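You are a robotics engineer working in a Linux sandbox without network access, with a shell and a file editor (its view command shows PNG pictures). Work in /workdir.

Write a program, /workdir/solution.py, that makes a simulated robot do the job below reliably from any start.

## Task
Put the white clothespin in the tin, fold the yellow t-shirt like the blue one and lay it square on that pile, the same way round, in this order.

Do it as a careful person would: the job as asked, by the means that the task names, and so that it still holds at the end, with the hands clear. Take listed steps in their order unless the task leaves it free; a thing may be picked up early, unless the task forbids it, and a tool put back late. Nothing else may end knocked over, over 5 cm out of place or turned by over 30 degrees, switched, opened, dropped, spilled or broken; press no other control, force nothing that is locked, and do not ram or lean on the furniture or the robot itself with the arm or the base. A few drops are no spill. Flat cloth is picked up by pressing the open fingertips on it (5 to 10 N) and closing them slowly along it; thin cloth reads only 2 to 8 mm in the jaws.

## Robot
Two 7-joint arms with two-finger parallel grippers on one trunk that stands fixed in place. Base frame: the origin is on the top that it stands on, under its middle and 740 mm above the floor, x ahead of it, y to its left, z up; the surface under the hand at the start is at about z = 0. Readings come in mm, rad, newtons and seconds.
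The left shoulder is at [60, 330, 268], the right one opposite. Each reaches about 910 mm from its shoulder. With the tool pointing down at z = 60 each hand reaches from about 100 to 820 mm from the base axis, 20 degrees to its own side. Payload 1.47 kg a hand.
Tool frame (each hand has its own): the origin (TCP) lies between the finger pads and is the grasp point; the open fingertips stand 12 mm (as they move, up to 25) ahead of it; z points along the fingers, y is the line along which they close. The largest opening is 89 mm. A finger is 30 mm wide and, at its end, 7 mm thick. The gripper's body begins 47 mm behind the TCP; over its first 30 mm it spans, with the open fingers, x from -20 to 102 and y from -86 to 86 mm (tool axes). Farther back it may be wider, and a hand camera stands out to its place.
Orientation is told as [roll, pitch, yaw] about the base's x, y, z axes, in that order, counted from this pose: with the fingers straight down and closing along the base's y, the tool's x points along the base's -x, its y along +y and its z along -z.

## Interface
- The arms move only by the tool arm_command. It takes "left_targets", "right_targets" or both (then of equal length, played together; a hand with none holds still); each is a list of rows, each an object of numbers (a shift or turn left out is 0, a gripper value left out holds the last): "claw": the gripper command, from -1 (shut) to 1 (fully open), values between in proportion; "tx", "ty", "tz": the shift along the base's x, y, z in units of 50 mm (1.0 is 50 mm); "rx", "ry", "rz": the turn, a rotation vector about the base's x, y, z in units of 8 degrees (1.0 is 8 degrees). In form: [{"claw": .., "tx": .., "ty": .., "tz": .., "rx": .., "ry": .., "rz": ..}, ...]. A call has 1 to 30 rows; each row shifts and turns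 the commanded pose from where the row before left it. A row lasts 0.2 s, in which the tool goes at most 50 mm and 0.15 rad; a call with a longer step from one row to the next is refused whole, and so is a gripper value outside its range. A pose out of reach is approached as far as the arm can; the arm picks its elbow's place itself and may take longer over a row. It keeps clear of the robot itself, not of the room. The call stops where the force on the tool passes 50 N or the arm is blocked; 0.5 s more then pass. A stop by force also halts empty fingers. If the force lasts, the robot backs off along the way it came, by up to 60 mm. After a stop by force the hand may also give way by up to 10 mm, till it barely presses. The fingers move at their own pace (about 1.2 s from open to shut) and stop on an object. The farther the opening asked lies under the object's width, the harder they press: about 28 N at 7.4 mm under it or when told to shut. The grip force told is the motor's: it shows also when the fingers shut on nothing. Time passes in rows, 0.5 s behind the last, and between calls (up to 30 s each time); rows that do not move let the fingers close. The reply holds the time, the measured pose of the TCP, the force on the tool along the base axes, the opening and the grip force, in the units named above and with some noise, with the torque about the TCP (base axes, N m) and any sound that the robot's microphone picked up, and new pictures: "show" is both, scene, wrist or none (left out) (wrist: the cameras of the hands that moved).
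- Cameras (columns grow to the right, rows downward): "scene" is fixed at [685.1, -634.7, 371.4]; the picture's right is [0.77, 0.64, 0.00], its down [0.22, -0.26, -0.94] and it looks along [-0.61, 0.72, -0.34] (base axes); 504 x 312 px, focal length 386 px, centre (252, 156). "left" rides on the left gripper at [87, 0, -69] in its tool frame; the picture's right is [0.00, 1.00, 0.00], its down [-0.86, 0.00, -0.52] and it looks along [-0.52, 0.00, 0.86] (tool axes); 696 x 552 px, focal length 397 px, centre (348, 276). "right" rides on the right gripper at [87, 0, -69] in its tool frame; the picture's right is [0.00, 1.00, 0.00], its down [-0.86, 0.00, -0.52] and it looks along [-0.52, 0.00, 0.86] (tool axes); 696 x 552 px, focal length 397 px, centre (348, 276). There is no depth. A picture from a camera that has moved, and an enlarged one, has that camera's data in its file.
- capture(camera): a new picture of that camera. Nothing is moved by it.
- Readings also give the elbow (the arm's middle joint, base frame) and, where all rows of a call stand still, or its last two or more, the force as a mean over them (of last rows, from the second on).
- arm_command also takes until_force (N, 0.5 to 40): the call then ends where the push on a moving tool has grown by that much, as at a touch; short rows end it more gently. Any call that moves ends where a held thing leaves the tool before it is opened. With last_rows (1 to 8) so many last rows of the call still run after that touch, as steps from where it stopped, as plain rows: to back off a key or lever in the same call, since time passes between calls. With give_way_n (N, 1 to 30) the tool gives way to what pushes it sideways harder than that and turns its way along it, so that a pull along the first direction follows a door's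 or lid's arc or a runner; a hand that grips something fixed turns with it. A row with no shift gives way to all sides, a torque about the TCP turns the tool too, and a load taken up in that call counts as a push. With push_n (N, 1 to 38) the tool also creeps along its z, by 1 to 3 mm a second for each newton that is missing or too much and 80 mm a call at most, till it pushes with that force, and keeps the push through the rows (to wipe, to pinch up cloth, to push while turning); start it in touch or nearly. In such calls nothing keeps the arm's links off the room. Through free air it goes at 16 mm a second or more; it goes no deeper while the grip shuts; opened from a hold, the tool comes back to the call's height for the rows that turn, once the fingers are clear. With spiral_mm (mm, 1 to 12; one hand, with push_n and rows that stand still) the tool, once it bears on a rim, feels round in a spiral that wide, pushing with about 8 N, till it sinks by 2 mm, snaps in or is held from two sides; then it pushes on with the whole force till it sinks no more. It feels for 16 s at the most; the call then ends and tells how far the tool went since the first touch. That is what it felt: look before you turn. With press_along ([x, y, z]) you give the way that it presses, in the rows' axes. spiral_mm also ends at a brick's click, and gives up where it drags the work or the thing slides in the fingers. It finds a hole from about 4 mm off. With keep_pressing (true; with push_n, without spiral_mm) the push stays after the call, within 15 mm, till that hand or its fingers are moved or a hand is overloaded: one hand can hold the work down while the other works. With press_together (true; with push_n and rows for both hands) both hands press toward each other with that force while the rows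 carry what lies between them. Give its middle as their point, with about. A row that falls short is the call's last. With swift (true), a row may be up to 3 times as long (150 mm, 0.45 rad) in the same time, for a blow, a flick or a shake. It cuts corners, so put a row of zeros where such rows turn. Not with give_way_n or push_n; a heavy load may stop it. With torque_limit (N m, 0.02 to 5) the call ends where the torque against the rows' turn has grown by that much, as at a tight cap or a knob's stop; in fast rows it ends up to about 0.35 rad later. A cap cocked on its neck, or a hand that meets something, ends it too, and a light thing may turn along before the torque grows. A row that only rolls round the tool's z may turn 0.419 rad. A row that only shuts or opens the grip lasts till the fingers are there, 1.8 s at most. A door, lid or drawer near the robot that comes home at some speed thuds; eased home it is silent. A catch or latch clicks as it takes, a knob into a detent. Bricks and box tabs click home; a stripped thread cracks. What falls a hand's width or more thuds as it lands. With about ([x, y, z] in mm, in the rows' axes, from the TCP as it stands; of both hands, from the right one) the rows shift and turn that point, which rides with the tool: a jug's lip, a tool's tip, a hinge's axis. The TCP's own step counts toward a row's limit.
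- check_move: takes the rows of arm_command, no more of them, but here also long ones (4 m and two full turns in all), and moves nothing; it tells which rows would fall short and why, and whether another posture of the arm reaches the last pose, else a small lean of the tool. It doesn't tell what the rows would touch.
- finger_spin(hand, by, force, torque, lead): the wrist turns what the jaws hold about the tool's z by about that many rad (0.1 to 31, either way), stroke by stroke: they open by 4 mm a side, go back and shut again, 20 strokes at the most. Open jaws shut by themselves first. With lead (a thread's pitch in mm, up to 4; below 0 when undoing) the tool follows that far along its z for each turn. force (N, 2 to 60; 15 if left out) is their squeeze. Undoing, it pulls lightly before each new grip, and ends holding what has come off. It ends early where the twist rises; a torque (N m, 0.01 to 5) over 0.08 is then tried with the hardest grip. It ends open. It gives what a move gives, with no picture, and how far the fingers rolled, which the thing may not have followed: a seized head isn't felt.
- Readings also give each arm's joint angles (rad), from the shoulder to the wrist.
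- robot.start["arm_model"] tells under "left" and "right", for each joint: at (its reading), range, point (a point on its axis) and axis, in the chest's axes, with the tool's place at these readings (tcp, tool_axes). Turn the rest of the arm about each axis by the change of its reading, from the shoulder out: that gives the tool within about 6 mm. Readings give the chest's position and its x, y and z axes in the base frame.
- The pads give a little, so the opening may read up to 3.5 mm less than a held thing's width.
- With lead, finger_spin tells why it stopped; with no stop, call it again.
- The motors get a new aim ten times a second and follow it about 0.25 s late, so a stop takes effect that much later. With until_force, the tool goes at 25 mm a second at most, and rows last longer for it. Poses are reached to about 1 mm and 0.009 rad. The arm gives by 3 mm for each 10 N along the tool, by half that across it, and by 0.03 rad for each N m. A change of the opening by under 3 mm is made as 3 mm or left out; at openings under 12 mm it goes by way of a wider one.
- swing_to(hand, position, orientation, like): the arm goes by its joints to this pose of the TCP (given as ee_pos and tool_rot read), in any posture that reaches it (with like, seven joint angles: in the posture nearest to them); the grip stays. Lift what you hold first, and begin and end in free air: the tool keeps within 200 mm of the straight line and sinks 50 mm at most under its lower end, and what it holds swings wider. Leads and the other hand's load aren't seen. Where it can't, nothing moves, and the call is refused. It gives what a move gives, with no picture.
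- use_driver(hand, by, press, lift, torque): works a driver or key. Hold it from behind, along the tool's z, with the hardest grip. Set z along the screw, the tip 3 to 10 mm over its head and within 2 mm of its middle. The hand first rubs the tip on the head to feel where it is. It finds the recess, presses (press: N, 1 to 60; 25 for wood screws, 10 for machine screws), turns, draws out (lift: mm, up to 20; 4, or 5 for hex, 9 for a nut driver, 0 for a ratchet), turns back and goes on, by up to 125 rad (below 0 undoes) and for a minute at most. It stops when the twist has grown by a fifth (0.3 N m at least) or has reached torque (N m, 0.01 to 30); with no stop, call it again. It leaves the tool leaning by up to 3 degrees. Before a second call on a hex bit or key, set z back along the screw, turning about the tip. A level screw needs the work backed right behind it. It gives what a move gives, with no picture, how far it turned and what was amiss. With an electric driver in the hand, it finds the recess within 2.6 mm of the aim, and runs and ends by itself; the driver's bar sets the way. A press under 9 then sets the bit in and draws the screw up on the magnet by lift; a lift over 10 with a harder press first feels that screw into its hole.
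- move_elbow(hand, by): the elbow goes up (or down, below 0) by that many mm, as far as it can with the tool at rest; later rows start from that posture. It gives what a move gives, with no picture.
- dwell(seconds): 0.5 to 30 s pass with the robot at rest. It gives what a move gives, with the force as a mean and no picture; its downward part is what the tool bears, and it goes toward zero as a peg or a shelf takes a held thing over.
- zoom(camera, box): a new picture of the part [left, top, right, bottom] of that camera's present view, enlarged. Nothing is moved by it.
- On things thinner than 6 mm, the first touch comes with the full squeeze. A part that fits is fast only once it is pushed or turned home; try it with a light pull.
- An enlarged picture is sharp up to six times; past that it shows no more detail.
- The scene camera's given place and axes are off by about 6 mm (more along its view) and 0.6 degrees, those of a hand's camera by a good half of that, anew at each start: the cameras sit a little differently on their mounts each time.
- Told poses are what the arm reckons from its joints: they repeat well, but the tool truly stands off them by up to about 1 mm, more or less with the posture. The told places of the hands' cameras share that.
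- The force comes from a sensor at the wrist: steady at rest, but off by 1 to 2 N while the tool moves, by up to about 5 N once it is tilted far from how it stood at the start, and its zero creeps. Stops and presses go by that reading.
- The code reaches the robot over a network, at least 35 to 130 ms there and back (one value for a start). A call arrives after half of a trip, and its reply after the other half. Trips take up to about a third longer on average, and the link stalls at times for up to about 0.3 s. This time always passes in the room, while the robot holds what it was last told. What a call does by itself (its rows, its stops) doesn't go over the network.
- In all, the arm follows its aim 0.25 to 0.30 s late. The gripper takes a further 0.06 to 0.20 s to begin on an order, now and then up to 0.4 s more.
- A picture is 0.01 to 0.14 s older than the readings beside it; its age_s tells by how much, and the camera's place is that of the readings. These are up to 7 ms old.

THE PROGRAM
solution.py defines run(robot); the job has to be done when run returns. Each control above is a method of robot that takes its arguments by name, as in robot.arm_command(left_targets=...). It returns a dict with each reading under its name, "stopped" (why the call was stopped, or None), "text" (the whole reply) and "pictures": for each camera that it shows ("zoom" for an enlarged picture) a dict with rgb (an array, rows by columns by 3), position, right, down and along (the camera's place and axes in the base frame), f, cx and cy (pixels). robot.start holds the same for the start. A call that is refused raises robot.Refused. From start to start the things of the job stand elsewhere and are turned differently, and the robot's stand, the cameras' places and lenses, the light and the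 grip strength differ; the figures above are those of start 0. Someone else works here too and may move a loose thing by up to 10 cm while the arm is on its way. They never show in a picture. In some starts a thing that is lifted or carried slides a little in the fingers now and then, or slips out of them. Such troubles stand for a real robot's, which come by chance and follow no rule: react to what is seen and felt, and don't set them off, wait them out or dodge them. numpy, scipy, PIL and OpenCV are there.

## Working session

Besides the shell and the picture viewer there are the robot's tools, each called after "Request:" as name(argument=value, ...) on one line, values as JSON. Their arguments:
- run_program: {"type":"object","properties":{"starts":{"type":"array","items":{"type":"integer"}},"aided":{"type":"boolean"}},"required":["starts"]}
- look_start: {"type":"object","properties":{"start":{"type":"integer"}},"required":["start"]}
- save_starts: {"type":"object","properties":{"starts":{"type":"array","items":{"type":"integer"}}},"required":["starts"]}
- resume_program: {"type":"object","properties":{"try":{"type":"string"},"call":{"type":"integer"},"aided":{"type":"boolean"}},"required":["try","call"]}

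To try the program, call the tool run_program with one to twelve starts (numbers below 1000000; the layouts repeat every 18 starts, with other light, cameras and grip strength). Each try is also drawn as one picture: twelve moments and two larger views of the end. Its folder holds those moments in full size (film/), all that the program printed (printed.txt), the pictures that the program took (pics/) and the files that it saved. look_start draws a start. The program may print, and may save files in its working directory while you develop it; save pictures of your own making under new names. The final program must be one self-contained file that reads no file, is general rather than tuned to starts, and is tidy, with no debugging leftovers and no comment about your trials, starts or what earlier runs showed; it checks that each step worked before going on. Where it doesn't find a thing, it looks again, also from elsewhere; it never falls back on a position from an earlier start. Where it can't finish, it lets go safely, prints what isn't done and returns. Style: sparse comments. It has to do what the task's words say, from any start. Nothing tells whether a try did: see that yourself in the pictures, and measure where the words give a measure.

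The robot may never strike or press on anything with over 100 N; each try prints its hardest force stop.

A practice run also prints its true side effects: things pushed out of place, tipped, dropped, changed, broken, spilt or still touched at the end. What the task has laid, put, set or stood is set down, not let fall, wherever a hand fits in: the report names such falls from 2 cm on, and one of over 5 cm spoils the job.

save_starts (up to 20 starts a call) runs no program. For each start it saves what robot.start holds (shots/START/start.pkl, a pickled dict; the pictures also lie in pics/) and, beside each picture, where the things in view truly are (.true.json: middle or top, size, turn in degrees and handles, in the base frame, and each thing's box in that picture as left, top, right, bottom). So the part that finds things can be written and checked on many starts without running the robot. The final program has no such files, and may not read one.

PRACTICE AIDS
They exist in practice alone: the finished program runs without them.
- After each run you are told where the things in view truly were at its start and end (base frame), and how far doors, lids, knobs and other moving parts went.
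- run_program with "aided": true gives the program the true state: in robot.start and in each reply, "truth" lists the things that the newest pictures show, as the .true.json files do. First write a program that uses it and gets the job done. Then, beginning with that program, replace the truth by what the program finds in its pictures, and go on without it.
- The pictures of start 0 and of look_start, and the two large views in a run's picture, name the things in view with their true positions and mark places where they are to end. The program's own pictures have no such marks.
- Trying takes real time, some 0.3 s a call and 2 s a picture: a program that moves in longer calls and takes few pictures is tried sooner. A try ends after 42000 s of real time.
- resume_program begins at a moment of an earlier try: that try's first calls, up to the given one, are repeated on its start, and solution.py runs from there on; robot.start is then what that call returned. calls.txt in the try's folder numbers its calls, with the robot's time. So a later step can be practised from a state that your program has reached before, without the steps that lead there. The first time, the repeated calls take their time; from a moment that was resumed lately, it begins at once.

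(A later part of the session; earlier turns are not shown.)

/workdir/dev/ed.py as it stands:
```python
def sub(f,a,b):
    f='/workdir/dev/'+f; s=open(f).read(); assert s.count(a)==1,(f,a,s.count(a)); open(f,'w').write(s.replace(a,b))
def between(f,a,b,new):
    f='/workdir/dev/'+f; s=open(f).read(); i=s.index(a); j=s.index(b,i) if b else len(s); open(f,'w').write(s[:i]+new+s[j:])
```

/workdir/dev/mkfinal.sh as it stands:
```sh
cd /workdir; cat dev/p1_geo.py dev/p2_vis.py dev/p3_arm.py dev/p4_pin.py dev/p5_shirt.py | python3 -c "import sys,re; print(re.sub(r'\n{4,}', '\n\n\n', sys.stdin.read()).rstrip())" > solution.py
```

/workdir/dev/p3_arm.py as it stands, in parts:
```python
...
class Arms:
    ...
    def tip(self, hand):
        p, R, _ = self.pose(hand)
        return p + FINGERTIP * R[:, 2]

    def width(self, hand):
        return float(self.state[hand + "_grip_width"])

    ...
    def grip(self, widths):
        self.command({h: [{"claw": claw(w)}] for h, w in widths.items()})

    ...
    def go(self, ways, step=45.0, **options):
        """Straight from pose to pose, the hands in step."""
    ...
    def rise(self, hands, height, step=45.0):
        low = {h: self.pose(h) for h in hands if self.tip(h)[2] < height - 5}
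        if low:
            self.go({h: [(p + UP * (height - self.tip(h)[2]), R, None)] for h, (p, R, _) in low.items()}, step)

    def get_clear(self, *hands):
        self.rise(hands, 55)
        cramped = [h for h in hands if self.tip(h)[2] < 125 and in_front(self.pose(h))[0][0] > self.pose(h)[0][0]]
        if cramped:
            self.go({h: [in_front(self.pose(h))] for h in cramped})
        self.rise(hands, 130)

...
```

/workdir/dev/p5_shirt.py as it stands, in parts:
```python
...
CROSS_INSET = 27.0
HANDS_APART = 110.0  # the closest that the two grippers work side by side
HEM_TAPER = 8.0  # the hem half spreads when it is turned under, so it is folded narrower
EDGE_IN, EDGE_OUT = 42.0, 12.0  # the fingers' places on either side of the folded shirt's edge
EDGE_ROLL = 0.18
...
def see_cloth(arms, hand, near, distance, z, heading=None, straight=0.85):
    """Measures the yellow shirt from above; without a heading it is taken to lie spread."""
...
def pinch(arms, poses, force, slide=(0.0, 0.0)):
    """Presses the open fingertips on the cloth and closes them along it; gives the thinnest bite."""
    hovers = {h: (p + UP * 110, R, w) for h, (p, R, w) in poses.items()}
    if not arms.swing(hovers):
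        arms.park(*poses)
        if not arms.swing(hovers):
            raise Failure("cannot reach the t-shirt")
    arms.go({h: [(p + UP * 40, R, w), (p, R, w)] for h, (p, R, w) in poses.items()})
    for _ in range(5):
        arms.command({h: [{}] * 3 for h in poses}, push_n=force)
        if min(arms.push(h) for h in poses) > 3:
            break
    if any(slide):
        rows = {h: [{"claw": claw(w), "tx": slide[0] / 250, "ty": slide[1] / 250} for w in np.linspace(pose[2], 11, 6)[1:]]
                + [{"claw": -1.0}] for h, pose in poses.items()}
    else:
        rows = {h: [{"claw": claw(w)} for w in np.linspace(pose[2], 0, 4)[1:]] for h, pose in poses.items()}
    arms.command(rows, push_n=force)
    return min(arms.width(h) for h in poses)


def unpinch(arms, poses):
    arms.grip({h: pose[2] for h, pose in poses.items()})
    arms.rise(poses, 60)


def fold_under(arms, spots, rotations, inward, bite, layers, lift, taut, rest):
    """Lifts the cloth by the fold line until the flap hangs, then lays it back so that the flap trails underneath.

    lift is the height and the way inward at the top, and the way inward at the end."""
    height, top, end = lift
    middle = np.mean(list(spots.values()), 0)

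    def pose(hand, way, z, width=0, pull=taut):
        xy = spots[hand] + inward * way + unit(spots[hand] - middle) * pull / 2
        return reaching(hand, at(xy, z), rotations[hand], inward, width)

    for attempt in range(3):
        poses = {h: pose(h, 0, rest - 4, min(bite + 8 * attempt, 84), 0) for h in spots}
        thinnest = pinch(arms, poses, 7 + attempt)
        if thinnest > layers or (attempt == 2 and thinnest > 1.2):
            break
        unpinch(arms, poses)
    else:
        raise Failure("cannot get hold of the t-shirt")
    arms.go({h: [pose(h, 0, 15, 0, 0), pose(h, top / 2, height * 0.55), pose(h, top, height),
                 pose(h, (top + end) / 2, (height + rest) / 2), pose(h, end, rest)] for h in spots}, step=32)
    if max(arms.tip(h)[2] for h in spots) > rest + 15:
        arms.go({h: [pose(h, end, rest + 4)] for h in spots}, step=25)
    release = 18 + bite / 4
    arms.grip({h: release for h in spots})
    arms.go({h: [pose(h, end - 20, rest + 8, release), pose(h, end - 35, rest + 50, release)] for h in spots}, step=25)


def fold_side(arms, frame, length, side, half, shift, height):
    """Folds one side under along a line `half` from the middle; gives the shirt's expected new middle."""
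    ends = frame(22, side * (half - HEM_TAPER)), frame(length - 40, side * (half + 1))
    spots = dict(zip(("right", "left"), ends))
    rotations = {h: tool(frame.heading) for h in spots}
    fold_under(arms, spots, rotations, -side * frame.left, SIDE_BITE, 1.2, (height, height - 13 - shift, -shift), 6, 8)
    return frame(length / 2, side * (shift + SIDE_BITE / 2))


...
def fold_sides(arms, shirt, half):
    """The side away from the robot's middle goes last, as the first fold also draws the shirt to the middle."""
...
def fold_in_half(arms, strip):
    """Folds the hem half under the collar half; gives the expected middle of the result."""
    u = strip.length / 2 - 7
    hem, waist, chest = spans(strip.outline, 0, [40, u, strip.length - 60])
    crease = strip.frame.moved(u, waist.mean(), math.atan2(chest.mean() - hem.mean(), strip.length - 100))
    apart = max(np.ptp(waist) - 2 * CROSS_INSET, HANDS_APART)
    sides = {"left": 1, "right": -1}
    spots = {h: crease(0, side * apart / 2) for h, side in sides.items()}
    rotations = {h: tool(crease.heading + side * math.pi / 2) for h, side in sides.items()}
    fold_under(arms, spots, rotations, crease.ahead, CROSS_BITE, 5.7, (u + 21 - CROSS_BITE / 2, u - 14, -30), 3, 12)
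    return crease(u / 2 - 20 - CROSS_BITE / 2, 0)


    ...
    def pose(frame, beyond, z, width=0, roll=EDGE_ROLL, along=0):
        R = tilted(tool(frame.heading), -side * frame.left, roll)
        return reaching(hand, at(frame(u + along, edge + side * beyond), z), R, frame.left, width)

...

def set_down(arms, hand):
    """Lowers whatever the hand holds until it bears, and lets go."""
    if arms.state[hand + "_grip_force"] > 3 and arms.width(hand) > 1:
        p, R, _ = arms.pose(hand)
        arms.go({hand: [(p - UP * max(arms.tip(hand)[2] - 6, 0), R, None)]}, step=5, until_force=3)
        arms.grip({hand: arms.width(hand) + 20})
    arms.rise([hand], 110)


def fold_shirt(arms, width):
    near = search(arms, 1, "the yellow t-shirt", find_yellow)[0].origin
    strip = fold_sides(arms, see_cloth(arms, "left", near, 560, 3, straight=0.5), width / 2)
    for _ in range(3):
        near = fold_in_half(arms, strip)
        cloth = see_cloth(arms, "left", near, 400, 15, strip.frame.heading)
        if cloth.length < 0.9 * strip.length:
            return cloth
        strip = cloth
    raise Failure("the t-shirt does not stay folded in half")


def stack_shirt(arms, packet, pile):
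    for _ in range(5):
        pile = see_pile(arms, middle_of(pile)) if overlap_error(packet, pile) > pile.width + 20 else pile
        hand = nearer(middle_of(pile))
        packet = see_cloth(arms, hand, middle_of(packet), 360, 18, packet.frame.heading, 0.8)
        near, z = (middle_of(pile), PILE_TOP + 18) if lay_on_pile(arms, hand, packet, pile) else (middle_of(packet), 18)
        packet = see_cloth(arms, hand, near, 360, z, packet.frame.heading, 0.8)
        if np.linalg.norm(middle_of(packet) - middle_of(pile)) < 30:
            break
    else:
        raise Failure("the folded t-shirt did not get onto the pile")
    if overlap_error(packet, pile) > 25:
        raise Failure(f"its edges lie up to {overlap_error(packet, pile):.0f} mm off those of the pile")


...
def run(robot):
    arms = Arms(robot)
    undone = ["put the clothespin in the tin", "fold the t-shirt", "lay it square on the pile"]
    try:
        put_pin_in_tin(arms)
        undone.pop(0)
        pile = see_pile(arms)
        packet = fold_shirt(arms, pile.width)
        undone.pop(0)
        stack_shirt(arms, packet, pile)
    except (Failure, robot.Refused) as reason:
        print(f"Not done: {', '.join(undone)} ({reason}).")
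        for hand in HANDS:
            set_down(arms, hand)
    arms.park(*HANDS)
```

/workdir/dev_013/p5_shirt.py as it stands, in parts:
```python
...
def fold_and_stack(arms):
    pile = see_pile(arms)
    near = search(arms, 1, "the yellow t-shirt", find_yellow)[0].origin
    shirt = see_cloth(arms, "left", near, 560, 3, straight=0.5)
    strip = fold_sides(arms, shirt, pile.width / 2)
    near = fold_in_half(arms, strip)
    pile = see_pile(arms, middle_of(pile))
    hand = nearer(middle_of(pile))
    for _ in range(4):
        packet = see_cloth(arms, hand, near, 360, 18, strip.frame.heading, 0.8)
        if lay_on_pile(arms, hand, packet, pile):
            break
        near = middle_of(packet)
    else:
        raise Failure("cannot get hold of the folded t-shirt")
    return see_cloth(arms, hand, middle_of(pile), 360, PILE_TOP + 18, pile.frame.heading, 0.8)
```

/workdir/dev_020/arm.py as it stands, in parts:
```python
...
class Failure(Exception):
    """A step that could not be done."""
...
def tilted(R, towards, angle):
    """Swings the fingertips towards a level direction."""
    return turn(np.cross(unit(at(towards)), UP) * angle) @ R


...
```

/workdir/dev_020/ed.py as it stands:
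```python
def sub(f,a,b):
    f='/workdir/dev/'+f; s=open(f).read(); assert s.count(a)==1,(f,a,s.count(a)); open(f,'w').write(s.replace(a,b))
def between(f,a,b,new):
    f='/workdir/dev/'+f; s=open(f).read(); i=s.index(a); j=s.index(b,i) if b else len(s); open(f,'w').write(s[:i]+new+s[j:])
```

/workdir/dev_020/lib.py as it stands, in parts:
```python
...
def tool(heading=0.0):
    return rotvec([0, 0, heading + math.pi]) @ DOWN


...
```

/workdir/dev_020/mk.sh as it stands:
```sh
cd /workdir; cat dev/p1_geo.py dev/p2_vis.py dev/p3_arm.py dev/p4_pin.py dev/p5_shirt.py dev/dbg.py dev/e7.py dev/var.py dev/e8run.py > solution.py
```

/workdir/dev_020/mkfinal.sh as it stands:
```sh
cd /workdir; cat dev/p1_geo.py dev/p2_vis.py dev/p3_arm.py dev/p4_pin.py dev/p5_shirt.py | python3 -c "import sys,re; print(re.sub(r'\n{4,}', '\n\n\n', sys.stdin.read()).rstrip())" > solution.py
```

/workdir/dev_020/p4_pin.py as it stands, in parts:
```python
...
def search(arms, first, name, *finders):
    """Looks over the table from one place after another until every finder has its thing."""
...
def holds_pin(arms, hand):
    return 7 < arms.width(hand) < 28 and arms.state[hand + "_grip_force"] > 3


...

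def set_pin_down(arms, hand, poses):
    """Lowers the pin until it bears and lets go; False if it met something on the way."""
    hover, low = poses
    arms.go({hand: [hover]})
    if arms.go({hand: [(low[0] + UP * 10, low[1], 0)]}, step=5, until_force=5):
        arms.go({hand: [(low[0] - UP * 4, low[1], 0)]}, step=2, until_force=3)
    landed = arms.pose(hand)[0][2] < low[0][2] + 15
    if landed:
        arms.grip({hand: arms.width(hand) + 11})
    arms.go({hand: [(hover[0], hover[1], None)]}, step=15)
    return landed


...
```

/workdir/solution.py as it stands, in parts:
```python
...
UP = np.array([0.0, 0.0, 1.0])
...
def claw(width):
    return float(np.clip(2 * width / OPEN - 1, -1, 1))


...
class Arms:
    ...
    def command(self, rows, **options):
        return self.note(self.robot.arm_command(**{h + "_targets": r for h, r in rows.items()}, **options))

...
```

```bash
cd /workdir; cp -r dev dev_024; python3 - <<'E'
import sys
sys.path.insert(0,'dev')
from ed import *
f='p5_shirt.py'
sub(f,"HANDS_APART = 110.0  # the closest that the two grippers work side by side\nHEM_TAPER = 8.0  # the hem half spreads when it is turned under, so it is folded narrower\n",
"HANDS_APART = 106.0  # the closest that the two grippers work side by side\nHANDS_LEAN = 0.06  # keeps their bodies apart there\nHEM_INSET, SHOULDER_INSET = 10.0, 4.0  # the cloth spreads when it is folded in half, the hem end most\n")
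sub(f,"ends = frame(22, side * (half - HEM_TAPER)), frame(length - 40, side * (half + 1))",
"ends = frame(22, side * (half - HEM_INSET)), frame(length - 40, side * (half - SHOULDER_INSET))")
sub(f,"    rotations = {h: tool(crease.heading + side * math.pi / 2) for h, side in sides.items()}\n",
"    rotations = {h: tilted(tool(crease.heading + side * math.pi / 2), -side * crease.left, HANDS_LEAN)\n                 for h, side in sides.items()}\n")
E
grep -n "tilted" dev/e12run.py; cat dev/e12run.py; cat dev/mock.py | head -80
```

```text
13:            rot = {h: tilted(tool(crease.heading + s * math.pi / 2), -s * crease.left, lean) for h, s in sides.items()}


def run(robot):
    import re
    arms = Arms(robot)
    def why(t): return ' || '.join(l for l in t.split('\n') if 'short' in l or 'blocked' in l)[:330]
    for mid, heading in (((354.5, -19), 9), ((330, -5), 4), ((415, 145), 8)):
        crease = Frame(mid, math.radians(heading)); u = 215
        for lean in (0, 0.05, 0.1):
            arms.park(*HANDS)
            arms.look_at('left', at(mid, 5), 540, crease.heading)
            sides = {"left": 1, "right": -1}
            rot = {h: tilted(tool(crease.heading + s * math.pi / 2), -s * crease.left, lean) for h, s in sides.items()}
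            def pose(h, apart, way, z, w=7): return reaching(h, at(crease(way, sides[h] * apart / 2), z), rot[h], crease.ahead, w)
            arms.swing({h: pose(h, 125, 0, 118, 68) for h in HANDS})
            for apart in (114, 110, 106, 100, 92):
                ok = arms.go({h: [pose(h, apart, 0, 20)] for h in HANDS})
                log(mid, 'lean', lean, 'apart', apart, 'arrive', ok, np.linalg.norm(arms.tip('left') - arms.tip('right')).round(1), why(arms.state['text']))
                ok = arms.go({h: [pose(h, apart, w, z) for w, z in ((100, 111), (201, 202), (85, 107), (-30, 20), (-65, 62))] for h in HANDS}, step=32)
                log('      fold', ok, why(arms.state['text']), '' if ok else [arms.tip(h).round().tolist() for h in HANDS], '' if ok else arms.state['left_joint angles'])
                if not ok:
                    arms.go({h: [pose(h, 150, 0, 60)] for h in HANDS})
                    if apart < 107: break
    log('END')
"""Kinematic stand-in with flat drawn things; only for catching coding errors."""
import sys, math, pickle, numpy as np, cv2, importlib.util, os
from scipy.spatial.transform import Rotation as Rot
os.makedirs('/workdir/out/mock_start%s' % sys.argv[1], exist_ok=True); os.chdir('/workdir/out/mock_start%s' % sys.argv[1])
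if os.path.exists('log.txt'): os.remove('log.txt')
spec = importlib.util.spec_from_file_location('s', '/workdir/solution.py'); S = importlib.util.module_from_spec(spec); spec.loader.exec_module(S)
sys.path.insert(0, '/workdir/dev'); from tr import things
N = int(sys.argv[1]); T = things(N); D = np.diag([-1., 1, -1]); FAIL = sys.argv[2:]
def box(F, a, b, c, d): return np.array([F(a, c), F(b, c), F(b, d), F(a, d)])
def fr(t, add=0): return S.Frame(t['centre'], math.radians(t['yaw'] + add))
class Robot:
    class Refused(Exception): pass
    def __init__(s):
        s.start = pickle.load(open(f'/workdir/shots/{N}/start.pkl', 'rb')); s.t = 0
        s.p = {h: np.array(s.start[h + '_ee_pos']) for h in S.HANDS}; s.R = {h: Rot.from_euler('xyz', s.start[h + '_tool_rot']).as_matrix() @ D for h in S.HANDS}
        s.w = dict(left=88.8, right=88.8); s.j = {h: s.start[h + '_joint angles'][6] for h in S.HANDS}; s.f = dict(left=0, right=0)
        c = np.array(T['yellow t-shirt']['own_corners'])[:, :2]; s.Y = S.Frame((c[0] + c[1]) / 2, S.bearing(c[0] - c[1]) - math.pi / 2)
        s.pin = fr(T['white clothespin']); s.tin = fr(T['red tin']); s.B = fr(T['folded blue t-shirt'], 90); s.stage = 0; s.held = None; s.cut = {}; s.grab = None
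    def yellow(s):
        if s.stage >= 3: return box(s.Y, 0, 226, -90, 90), 18 if s.stage == 3 else 60
        h = [(0, 166), (290, 166), (270, 200), (347, 252), (432, 95), (448, 52), (434, 0)]
        uv = np.array(h + [(u, -v) for u, v in h[::-1]], float)
        for side in s.cut: uv[:, 1] = side * np.minimum(side * uv[:, 1], 85)
        return np.array([s.Y(*q) for q in uv]), 3
    def pic(s, h):
        R = s.R[h]; P = s.p[h] + R @ [87, 0, -69]; A = R @ np.array([[0, 1, 0], [-.857, 0, -.516], [-.516, 0, .857]]).T
        im = np.full((552, 696, 3), (150, 105, 72), np.uint8)
        def draw(xy, z, col):
            q = (np.c_[xy, np.full(len(xy), z)] - P) @ A
            if q[:, 2].min() > 5: cv2.fillPoly(im, [(q[:, :2] / q[:, 2:] * 397.3 + [348, 276]).round().astype(np.int32)], col)
        draw(box(s.B, -107, 107, -87, 87), 37, (90, 130, 200)); draw(box(s.B, -80, -20, -30, 30), 42, (240, 240, 240))
        draw(*s.yellow(), (215, 175, 60))
        for z in (8, 20, 35): draw(box(s.tin, -62, 62, -42, 42), z, (170, 60, 55))
        draw(box(s.tin, -38, 38, 18, 35), 18, (230, 140, 175))
        if not s.held: draw(box(s.pin, -38, 38, -8, 8), 13, (240, 240, 238))
        return dict(rgb=im, position=P, right=A[:, 0], down=A[:, 1], along=A[:, 2], f=397.3, cx=348., cy=276.)
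    def reply(s, stopped=None):
        r = dict(stopped=stopped, text='', t=s.t)
        for h in S.HANDS:
            r.update({h + '_ee_pos': s.p[h].tolist(), h + '_tool_rot': Rot.from_matrix(s.R[h] @ D).as_euler('xyz').tolist(), h + '_grip_width': s.w[h], h + '_grip_force': 20 if s.held == h else 0,
                      h + '_contact_force': [0, 0, s.f[h]], h + '_joint angles': [0] * 6 + [s.j[h]]})
        return r
    def capture(s, camera): return dict(s.reply(), pictures={camera: s.pic(camera)})
    def check_move(s, **k): return dict(text='every row is in reach', stopped=None)
    def dwell(s, seconds): return s.reply()
    def arm_command(s, **k):
        hs = [h for h in S.HANDS if h + '_targets' in k]
        assert len({len(k[h + '_targets']) for h in hs}) == 1
        for h in hs:
            rows = k[h + '_targets']; assert 1 <= len(rows) <= 30; s.f[h] = 7 if 'push_n' in k else 0
            for r in rows:
                d = np.array([r.get(x, 0) for x in ('tx', 'ty', 'tz')]) * 50; w = np.radians(8) * np.array([r.get(x, 0) for x in ('rx', 'ry', 'rz')])
                assert np.linalg.norm(d) <= 50 and np.linalg.norm(w) <= .15, r
                a = S.polar(h, (s.p[h], s.R[h]))[3]; s.p[h] = s.p[h] + d; s.R[h] = Rot.from_rotvec(w).as_matrix() @ s.R[h]
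                s.j[h] += S.wrap(S.polar(h, (s.p[h], s.R[h]))[3] - a) * (1 if h == 'left' else -1); assert abs(s.j[h]) < 3.2
                tip = s.p[h] + 25 * s.R[h][:, 2]; assert tip[2] > -3, tip
                if 'claw' in r:
                    want = (r['claw'] + 1) * 44.5
                    if want < 10 and not s.held and not s.grab and tip[2] < 12 and np.linalg.norm(tip[:2] - s.pin.origin) < 12: s.held = h
                    if s.held == h and want > 20: s.held = None; s.pin = S.Frame(tip, S.bearing(s.R[h][:, 0]))
                    if want < 1 and 'push_n' in k and h == hs[0]: s.grab = (h, tip, s.Y.local(tip))
                    if s.grab and s.grab[0] == h and want > 20:
                        _, t0, uv = s.grab; s.grab = None; m = tip - t0
                        if 'thin' in FAIL: pass
                        elif s.stage < 2: side = np.sign(uv[1]); s.cut[side] = 1; s.Y = s.Y.moved(0, m[:2] @ s.Y.left + 16 * side); s.stage += 1
                        elif s.stage == 2: s.Y = s.Y.moved(157, 0); s.stage = 3
                        else: s.Y = S.Frame(tip, S.bearing(s.R[h][:, 0])).moved(-uv[0], -uv[1] - 9); s.stage = 4
                    s.w[h] = 15.6 if s.held == h else max(want, (0.1 if 'thin' in FAIL else 7.5) if s.grab else 0)
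        s.t += .2 * len(rows) + .5
        return s.reply()
r = Robot(); S.run(r); print('t', round(r.t), 'stage', r.stage, 'pin', r.tin.local(r.pin.origin).round(), 'packet', r.B.local(r.Y(113, 0)).round(), round(math.degrees(r.Y.heading - r.B.heading), 1))
```

```bash
cd /workdir; python3 - <<'E'
import sys
sys.path.insert(0,'dev')
from ed import *
f='p5_shirt.py'
between(f,"    arms.go({h: [pose(h, 0, 15, 0, 0), pose(h, top / 2","def fold_side(",
'''    way = (top / 2, height * 0.55), (top, height), ((top + end) / 2, (height + rest) / 2), (end, rest)
    arms.go({h: [pose(h, 0, 15, 0, 0)] + [pose(h, *point) for point in way] for h in spots}, step=32)
    if max(arms.tip(h)[2] for h in spots) > rest + 15:
        arms.go({h: [pose(h, end, rest + 4)] for h in spots}, step=25)
    release = 18 + bite / 4
    arms.grip({h: release for h in spots})
    arms.go({h: [pose(h, end - 20, rest + 8, release), pose(h, end - 35, rest + 50, release)] for h in spots}, step=25)


''')
between(f,"def fold_shirt(","def stack_shirt(",
'''def fold_shirt(arms, pile):
    near = search(arms, 1, "the yellow t-shirt", find_yellow)[0].origin
    strip = fold_sides(arms, see_cloth(arms, "left", near, 560, 3, straight=0.5), pile.width / 2)
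    for _ in range(3):
        near = fold_in_half(arms, strip)
        cloth = see_cloth(arms, "left", near, 400, 15, strip.frame.heading)
        if cloth.length < pile.length + 50:
            return cloth
        if cloth.length < 0.9 * strip.length:
            break
        strip = cloth
    raise Failure("the t-shirt does not stay folded in half")


''')
sub(f,"packet = fold_shirt(arms, pile.width)","packet = fold_shirt(arms, pile)")
sub(f,"    for _ in range(5):\n        pile = see_pile","    for _ in range(4):\n        pile = see_pile")
# set_down belongs with the motion helpers, as the pin uses it too
s=open('dev/p5_shirt.py').read(); i=s.index('def set_down('); j=s.index('def fold_shirt(')
blk=s[i:j]; open('dev/p5_shirt.py','w').write(s[:i]+s[j:])
print(blk)
E
grep -n "set_down\|unpinch" dev/p*.py
```

```text
def set_down(arms, hand):
    """Lowers whatever the hand holds until it bears, and lets go."""
    if arms.state[hand + "_grip_force"] > 3 and arms.width(hand) > 1:
        p, R, _ = arms.pose(hand)
        arms.go({hand: [(p - UP * max(arms.tip(hand)[2] - 6, 0), R, None)]}, step=5, until_force=3)
        arms.grip({hand: arms.width(hand) + 20})
    arms.rise([hand], 110)



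dev/p5_shirt.py:82:def unpinch(arms, poses):
dev/p5_shirt.py:103:        unpinch(arms, poses)
dev/p5_shirt.py:203:        set_down(arms, hand)
dev/p5_shirt.py:258:            set_down(arms, hand)
```

```bash
cd /workdir; python3 - <<'E'
import sys
sys.path.insert(0,'dev')
from ed import *
sub('p3_arm.py',"    def get_clear(self, *hands):",
'''    def set_down(self, hand):
        """Lowers whatever the hand holds until it bears, and lets go."""
        if self.state[hand + "_grip_force"] > 3 and self.width(hand) > 1:
            p, R, _ = self.pose(hand)
            self.go({hand: [(p - UP * max(self.tip(hand)[2] - 6, 0), R, None)]}, step=5, until_force=3)
            self.grip({hand: self.width(hand) + 20})
        self.rise([hand], 110)

    def get_clear(self, *hands):''')
f='p5_shirt.py'
sub(f,"        set_down(arms, hand)\n        return False","        arms.set_down(hand)\n        return False")
sub(f,"            set_down(arms, hand)\n    arms.park","            arms.set_down(hand)\n    arms.park")
sub('p4_pin.py',"            set_pin_down(arms, hand, poses)\n\n\ndef pin_lies_in","            set_pin_down(arms, hand, poses)\n    if holds_pin(arms, hand):\n        arms.set_down(hand)\n\n\ndef pin_lies_in")
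between(f,"def unpinch(","def fold_under(","")
sub(f,"        unpinch(arms, poses)\n","        arms.grip({h: pose[2] for h, pose in poses.items()})\n        arms.rise(spots, 60)\n")
E
grep -n "set_down\|unpinch" dev/*.py | grep -v "^dev/p[345]"; sh dev/mk.sh; python3 dev/mock.py 0; python3 dev/mock.py 3;  python3 dev/mock.py 3 thin; sh dev/mkfinal.sh; python3 dev/mock.py 1; python3 -m pyflakes solution.py; wc solution.py; awk 'length>120' solution.py
```

```text
t 150 stage 4 pin [ 0. -8.] packet [0. 1.] 0.1
t 163 stage 4 pin [ 0. -8.] packet [1. 1.] 0.0
Not done: fold the t-shirt, lay it square on the pile (cannot get hold of the t-shirt).
t 87 stage 0 pin [ 0. -8.] packet [-157. -427.] 6.1
  953  5175 41321 solution.py
        rows = {h: [{"claw": claw(w), "tx": slide[0] / 250, "ty": slide[1] / 250} for w in np.linspace(pose[2], 11, 6)[1:]]Traceback (most recent call last):
  File "/workdir/dev/mock.py", line 71, in <module>
    r = Robot(); S.run(r); print('t', round(r.t), 'stage', r.stage, 'pin', r.tin.local(r.pin.origin).round(), 'packet', r.B.local(r.Y(113, 0)).round(), round(math.degrees(r.Y.heading - r.B.heading), 1))
                 ~~~~~^^^
  File "/workdir/solution.py", line 946, in run
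    packet = fold_shirt(arms, pile)
  File "/workdir/solution.py", line 912, in fold_shirt
    near = fold_in_half(arms, strip)
  File "/workdir/solution.py", line 858, in fold_in_half
    fold_under(arms, spots, rotations, crease.ahead, CROSS_BITE, 5.7, (u + 21 - CROSS_BITE / 2, u - 14, -30), 3, 12)
    ~~~~~~~~~~^^^^^^^^^^^^^^^^^^^^^^^^^^^^^^^^^^^^^^^^^^^^^^^^^^^^^^^^^^^^^^^^^^^^^^^^^^^^^^^^^^^^^^^^^^^^^^^^^^^^^^
  File "/workdir/solution.py", line 806, in fold_under
    arms.go({h: [pose(h, end - 20, rest + 8, release), pose(h, end - 35, rest + 50, release)] for h in spots}, step=25)
    ~~~~~~~^^^^^^^^^^^^^^^^^^^^^^^^^^^^^^^^^^^^^^^^^^^^^^^^^^^^^^^^^^^^^^^^^^^^^^^^^^^^^^^^^^^^^^^^^^^^^^^^^^^^^^^^^^^^
  File "/workdir/solution.py", line 450, in go
    return self.play(paths, **options)
           ~~~~~~~~~^^^^^^^^^^^^^^^^^^
  File "/workdir/solution.py", line 437, in play
    if self.command({h: r[i:i + 30] for h, r in rows.items()}, **options)["stopped"]:
       ~~~~~~~~~~~~^^^^^^^^^^^^^^^^^^^^^^^^^^^^^^^^^^^^^^^^^^^^^^^^^^^^^^
  File "/workdir/solution.py", line 428, in command
    return self.note(self.robot.arm_command(**{h + "_targets": r for h, r in rows.items()}, **options))
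                     ~~~~~~~~~~~~~~~~~~~~~~^^^^^^^^^^^^^^^^^^^^^^^^^^^^^^^^^^^^^^^^^^^^^^^^^^^^^^^^^^^
  File "/workdir/dev/mock.py", line 55, in arm_command
    s.j[h] += S.wrap(S.polar(h, (s.p[h], s.R[h]))[3] - a) * (1 if h == 'left' else -1); assert abs(s.j[h]) < 3.2
                                                                                               ^^^^^^^^^^^^^^^^^
AssertionError
python3.13: No module named pyflakes
```

```bash
cd /workdir; python3 - <<'E'
import sys
sys.path.insert(0,'dev')
from ed import *
f='p5_shirt.py'
between(f,"    if any(slide):","    arms.command(rows, push_n=force)",
'''    if any(slide):
        step = {"tx": slide[0] / 250, "ty": slide[1] / 250}
        rows = {h: [{"claw": claw(w), **step} for w in np.linspace(pose[2], 11, 6)[1:]] + [{"claw": -1.0}]
                for h, pose in poses.items()}
    else:
        rows = {h: [{"claw": claw(w)} for w in np.linspace(pose[2], 0, 4)[1:]] for h, pose in poses.items()}
''')
E
sh dev/mkfinal.sh; awk 'length>120' solution.py; python3 - <<'E'
import ast,re
s=open('/workdir/solution.py').read(); t=ast.parse(s)
names=[]
for n in ast.walk(t):
    if isinstance(n,(ast.FunctionDef,ast.ClassDef)): names.append(n.name)
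for n in t.body:
    if isinstance(n,ast.Assign):
        for x in ast.walk(n.targets[0]):
            if isinstance(x,ast.Name): names.append(x.id)
print([n for n in names if len(re.findall(r'\b'+n+r'\b',s))<2])
# unused locals / args
for fn in ast.walk(t):
    if isinstance(fn,ast.FunctionDef):
        st={x.id for x in ast.walk(fn) if isinstance(x,ast.Name) and isinstance(x.ctx,ast.Store)}|{a.arg for a in fn.args.args}
        ld={x.id for x in ast.walk(fn) if isinstance(x,ast.Name) and isinstance(x.ctx,ast.Load)}
        u=st-ld-{'_','self'}
        if u: print(fn.name,u)
E
python3 dev/mock.py 0; python3 dev/mock.py 5; grep -n "#" solution.py | grep -v "\-\-\-\-"
```

```text
['__call__']
t 150 stage 4 pin [ 0. -8.] packet [0. 1.] 0.1
t 160 stage 4 pin [ 0. -8.] packet [0. 1.] -0.1
11:POSTS = np.array([SHOULDER["left"][:2], SHOULDER["right"][:2], (0.0, 0.0)])  # the arms' columns and the trunk
12:FRONT = 240.0  # from here on the hands are clear of them
19:FINGERTIPS_SEEN = np.array([0.0, 20.2, 105.7])  # the middle of the open fingertips, in camera axes
26:Cloth = namedtuple("Cloth", "frame length width outline")  # the frame lies in the middle of the near edge
143:        self.red = (tint < -11) & (tint > -80) & (s > 0.22) & (v > 0.1)  # pink as well
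564:PIN_GRIP = 4.0  # height of the fingertips over the pin's underside
703:SIDE_BITE = 32.0  # opening for a pinch of the spread shirt
704:CROSS_BITE = 68.0  # wide enough to gather the folded-in sides as well
706:HANDS_APART = 106.0  # the closest that the two grippers work side by side
707:HANDS_LEAN = 0.06  # keeps their bodies apart there
708:HEM_INSET, SHOULDER_INSET = 10.0, 4.0  # the cloth spreads when it is folded in half, the hem end most
709:EDGE_IN, EDGE_OUT = 42.0, 12.0  # the fingers' places on either side of the folded shirt's edge
711:EDGE_SHARE = 0.51  # where along that edge it is held
713:DRAG_LAG = 4.0  # the drawn shirt stays behind the hand by this much
887:    # Only the outer finger travels, so that the layers under the inner one don't shift.grep: warning: stray \ before -
grep: warning: stray \ before -
grep: warning: stray \ before -
```

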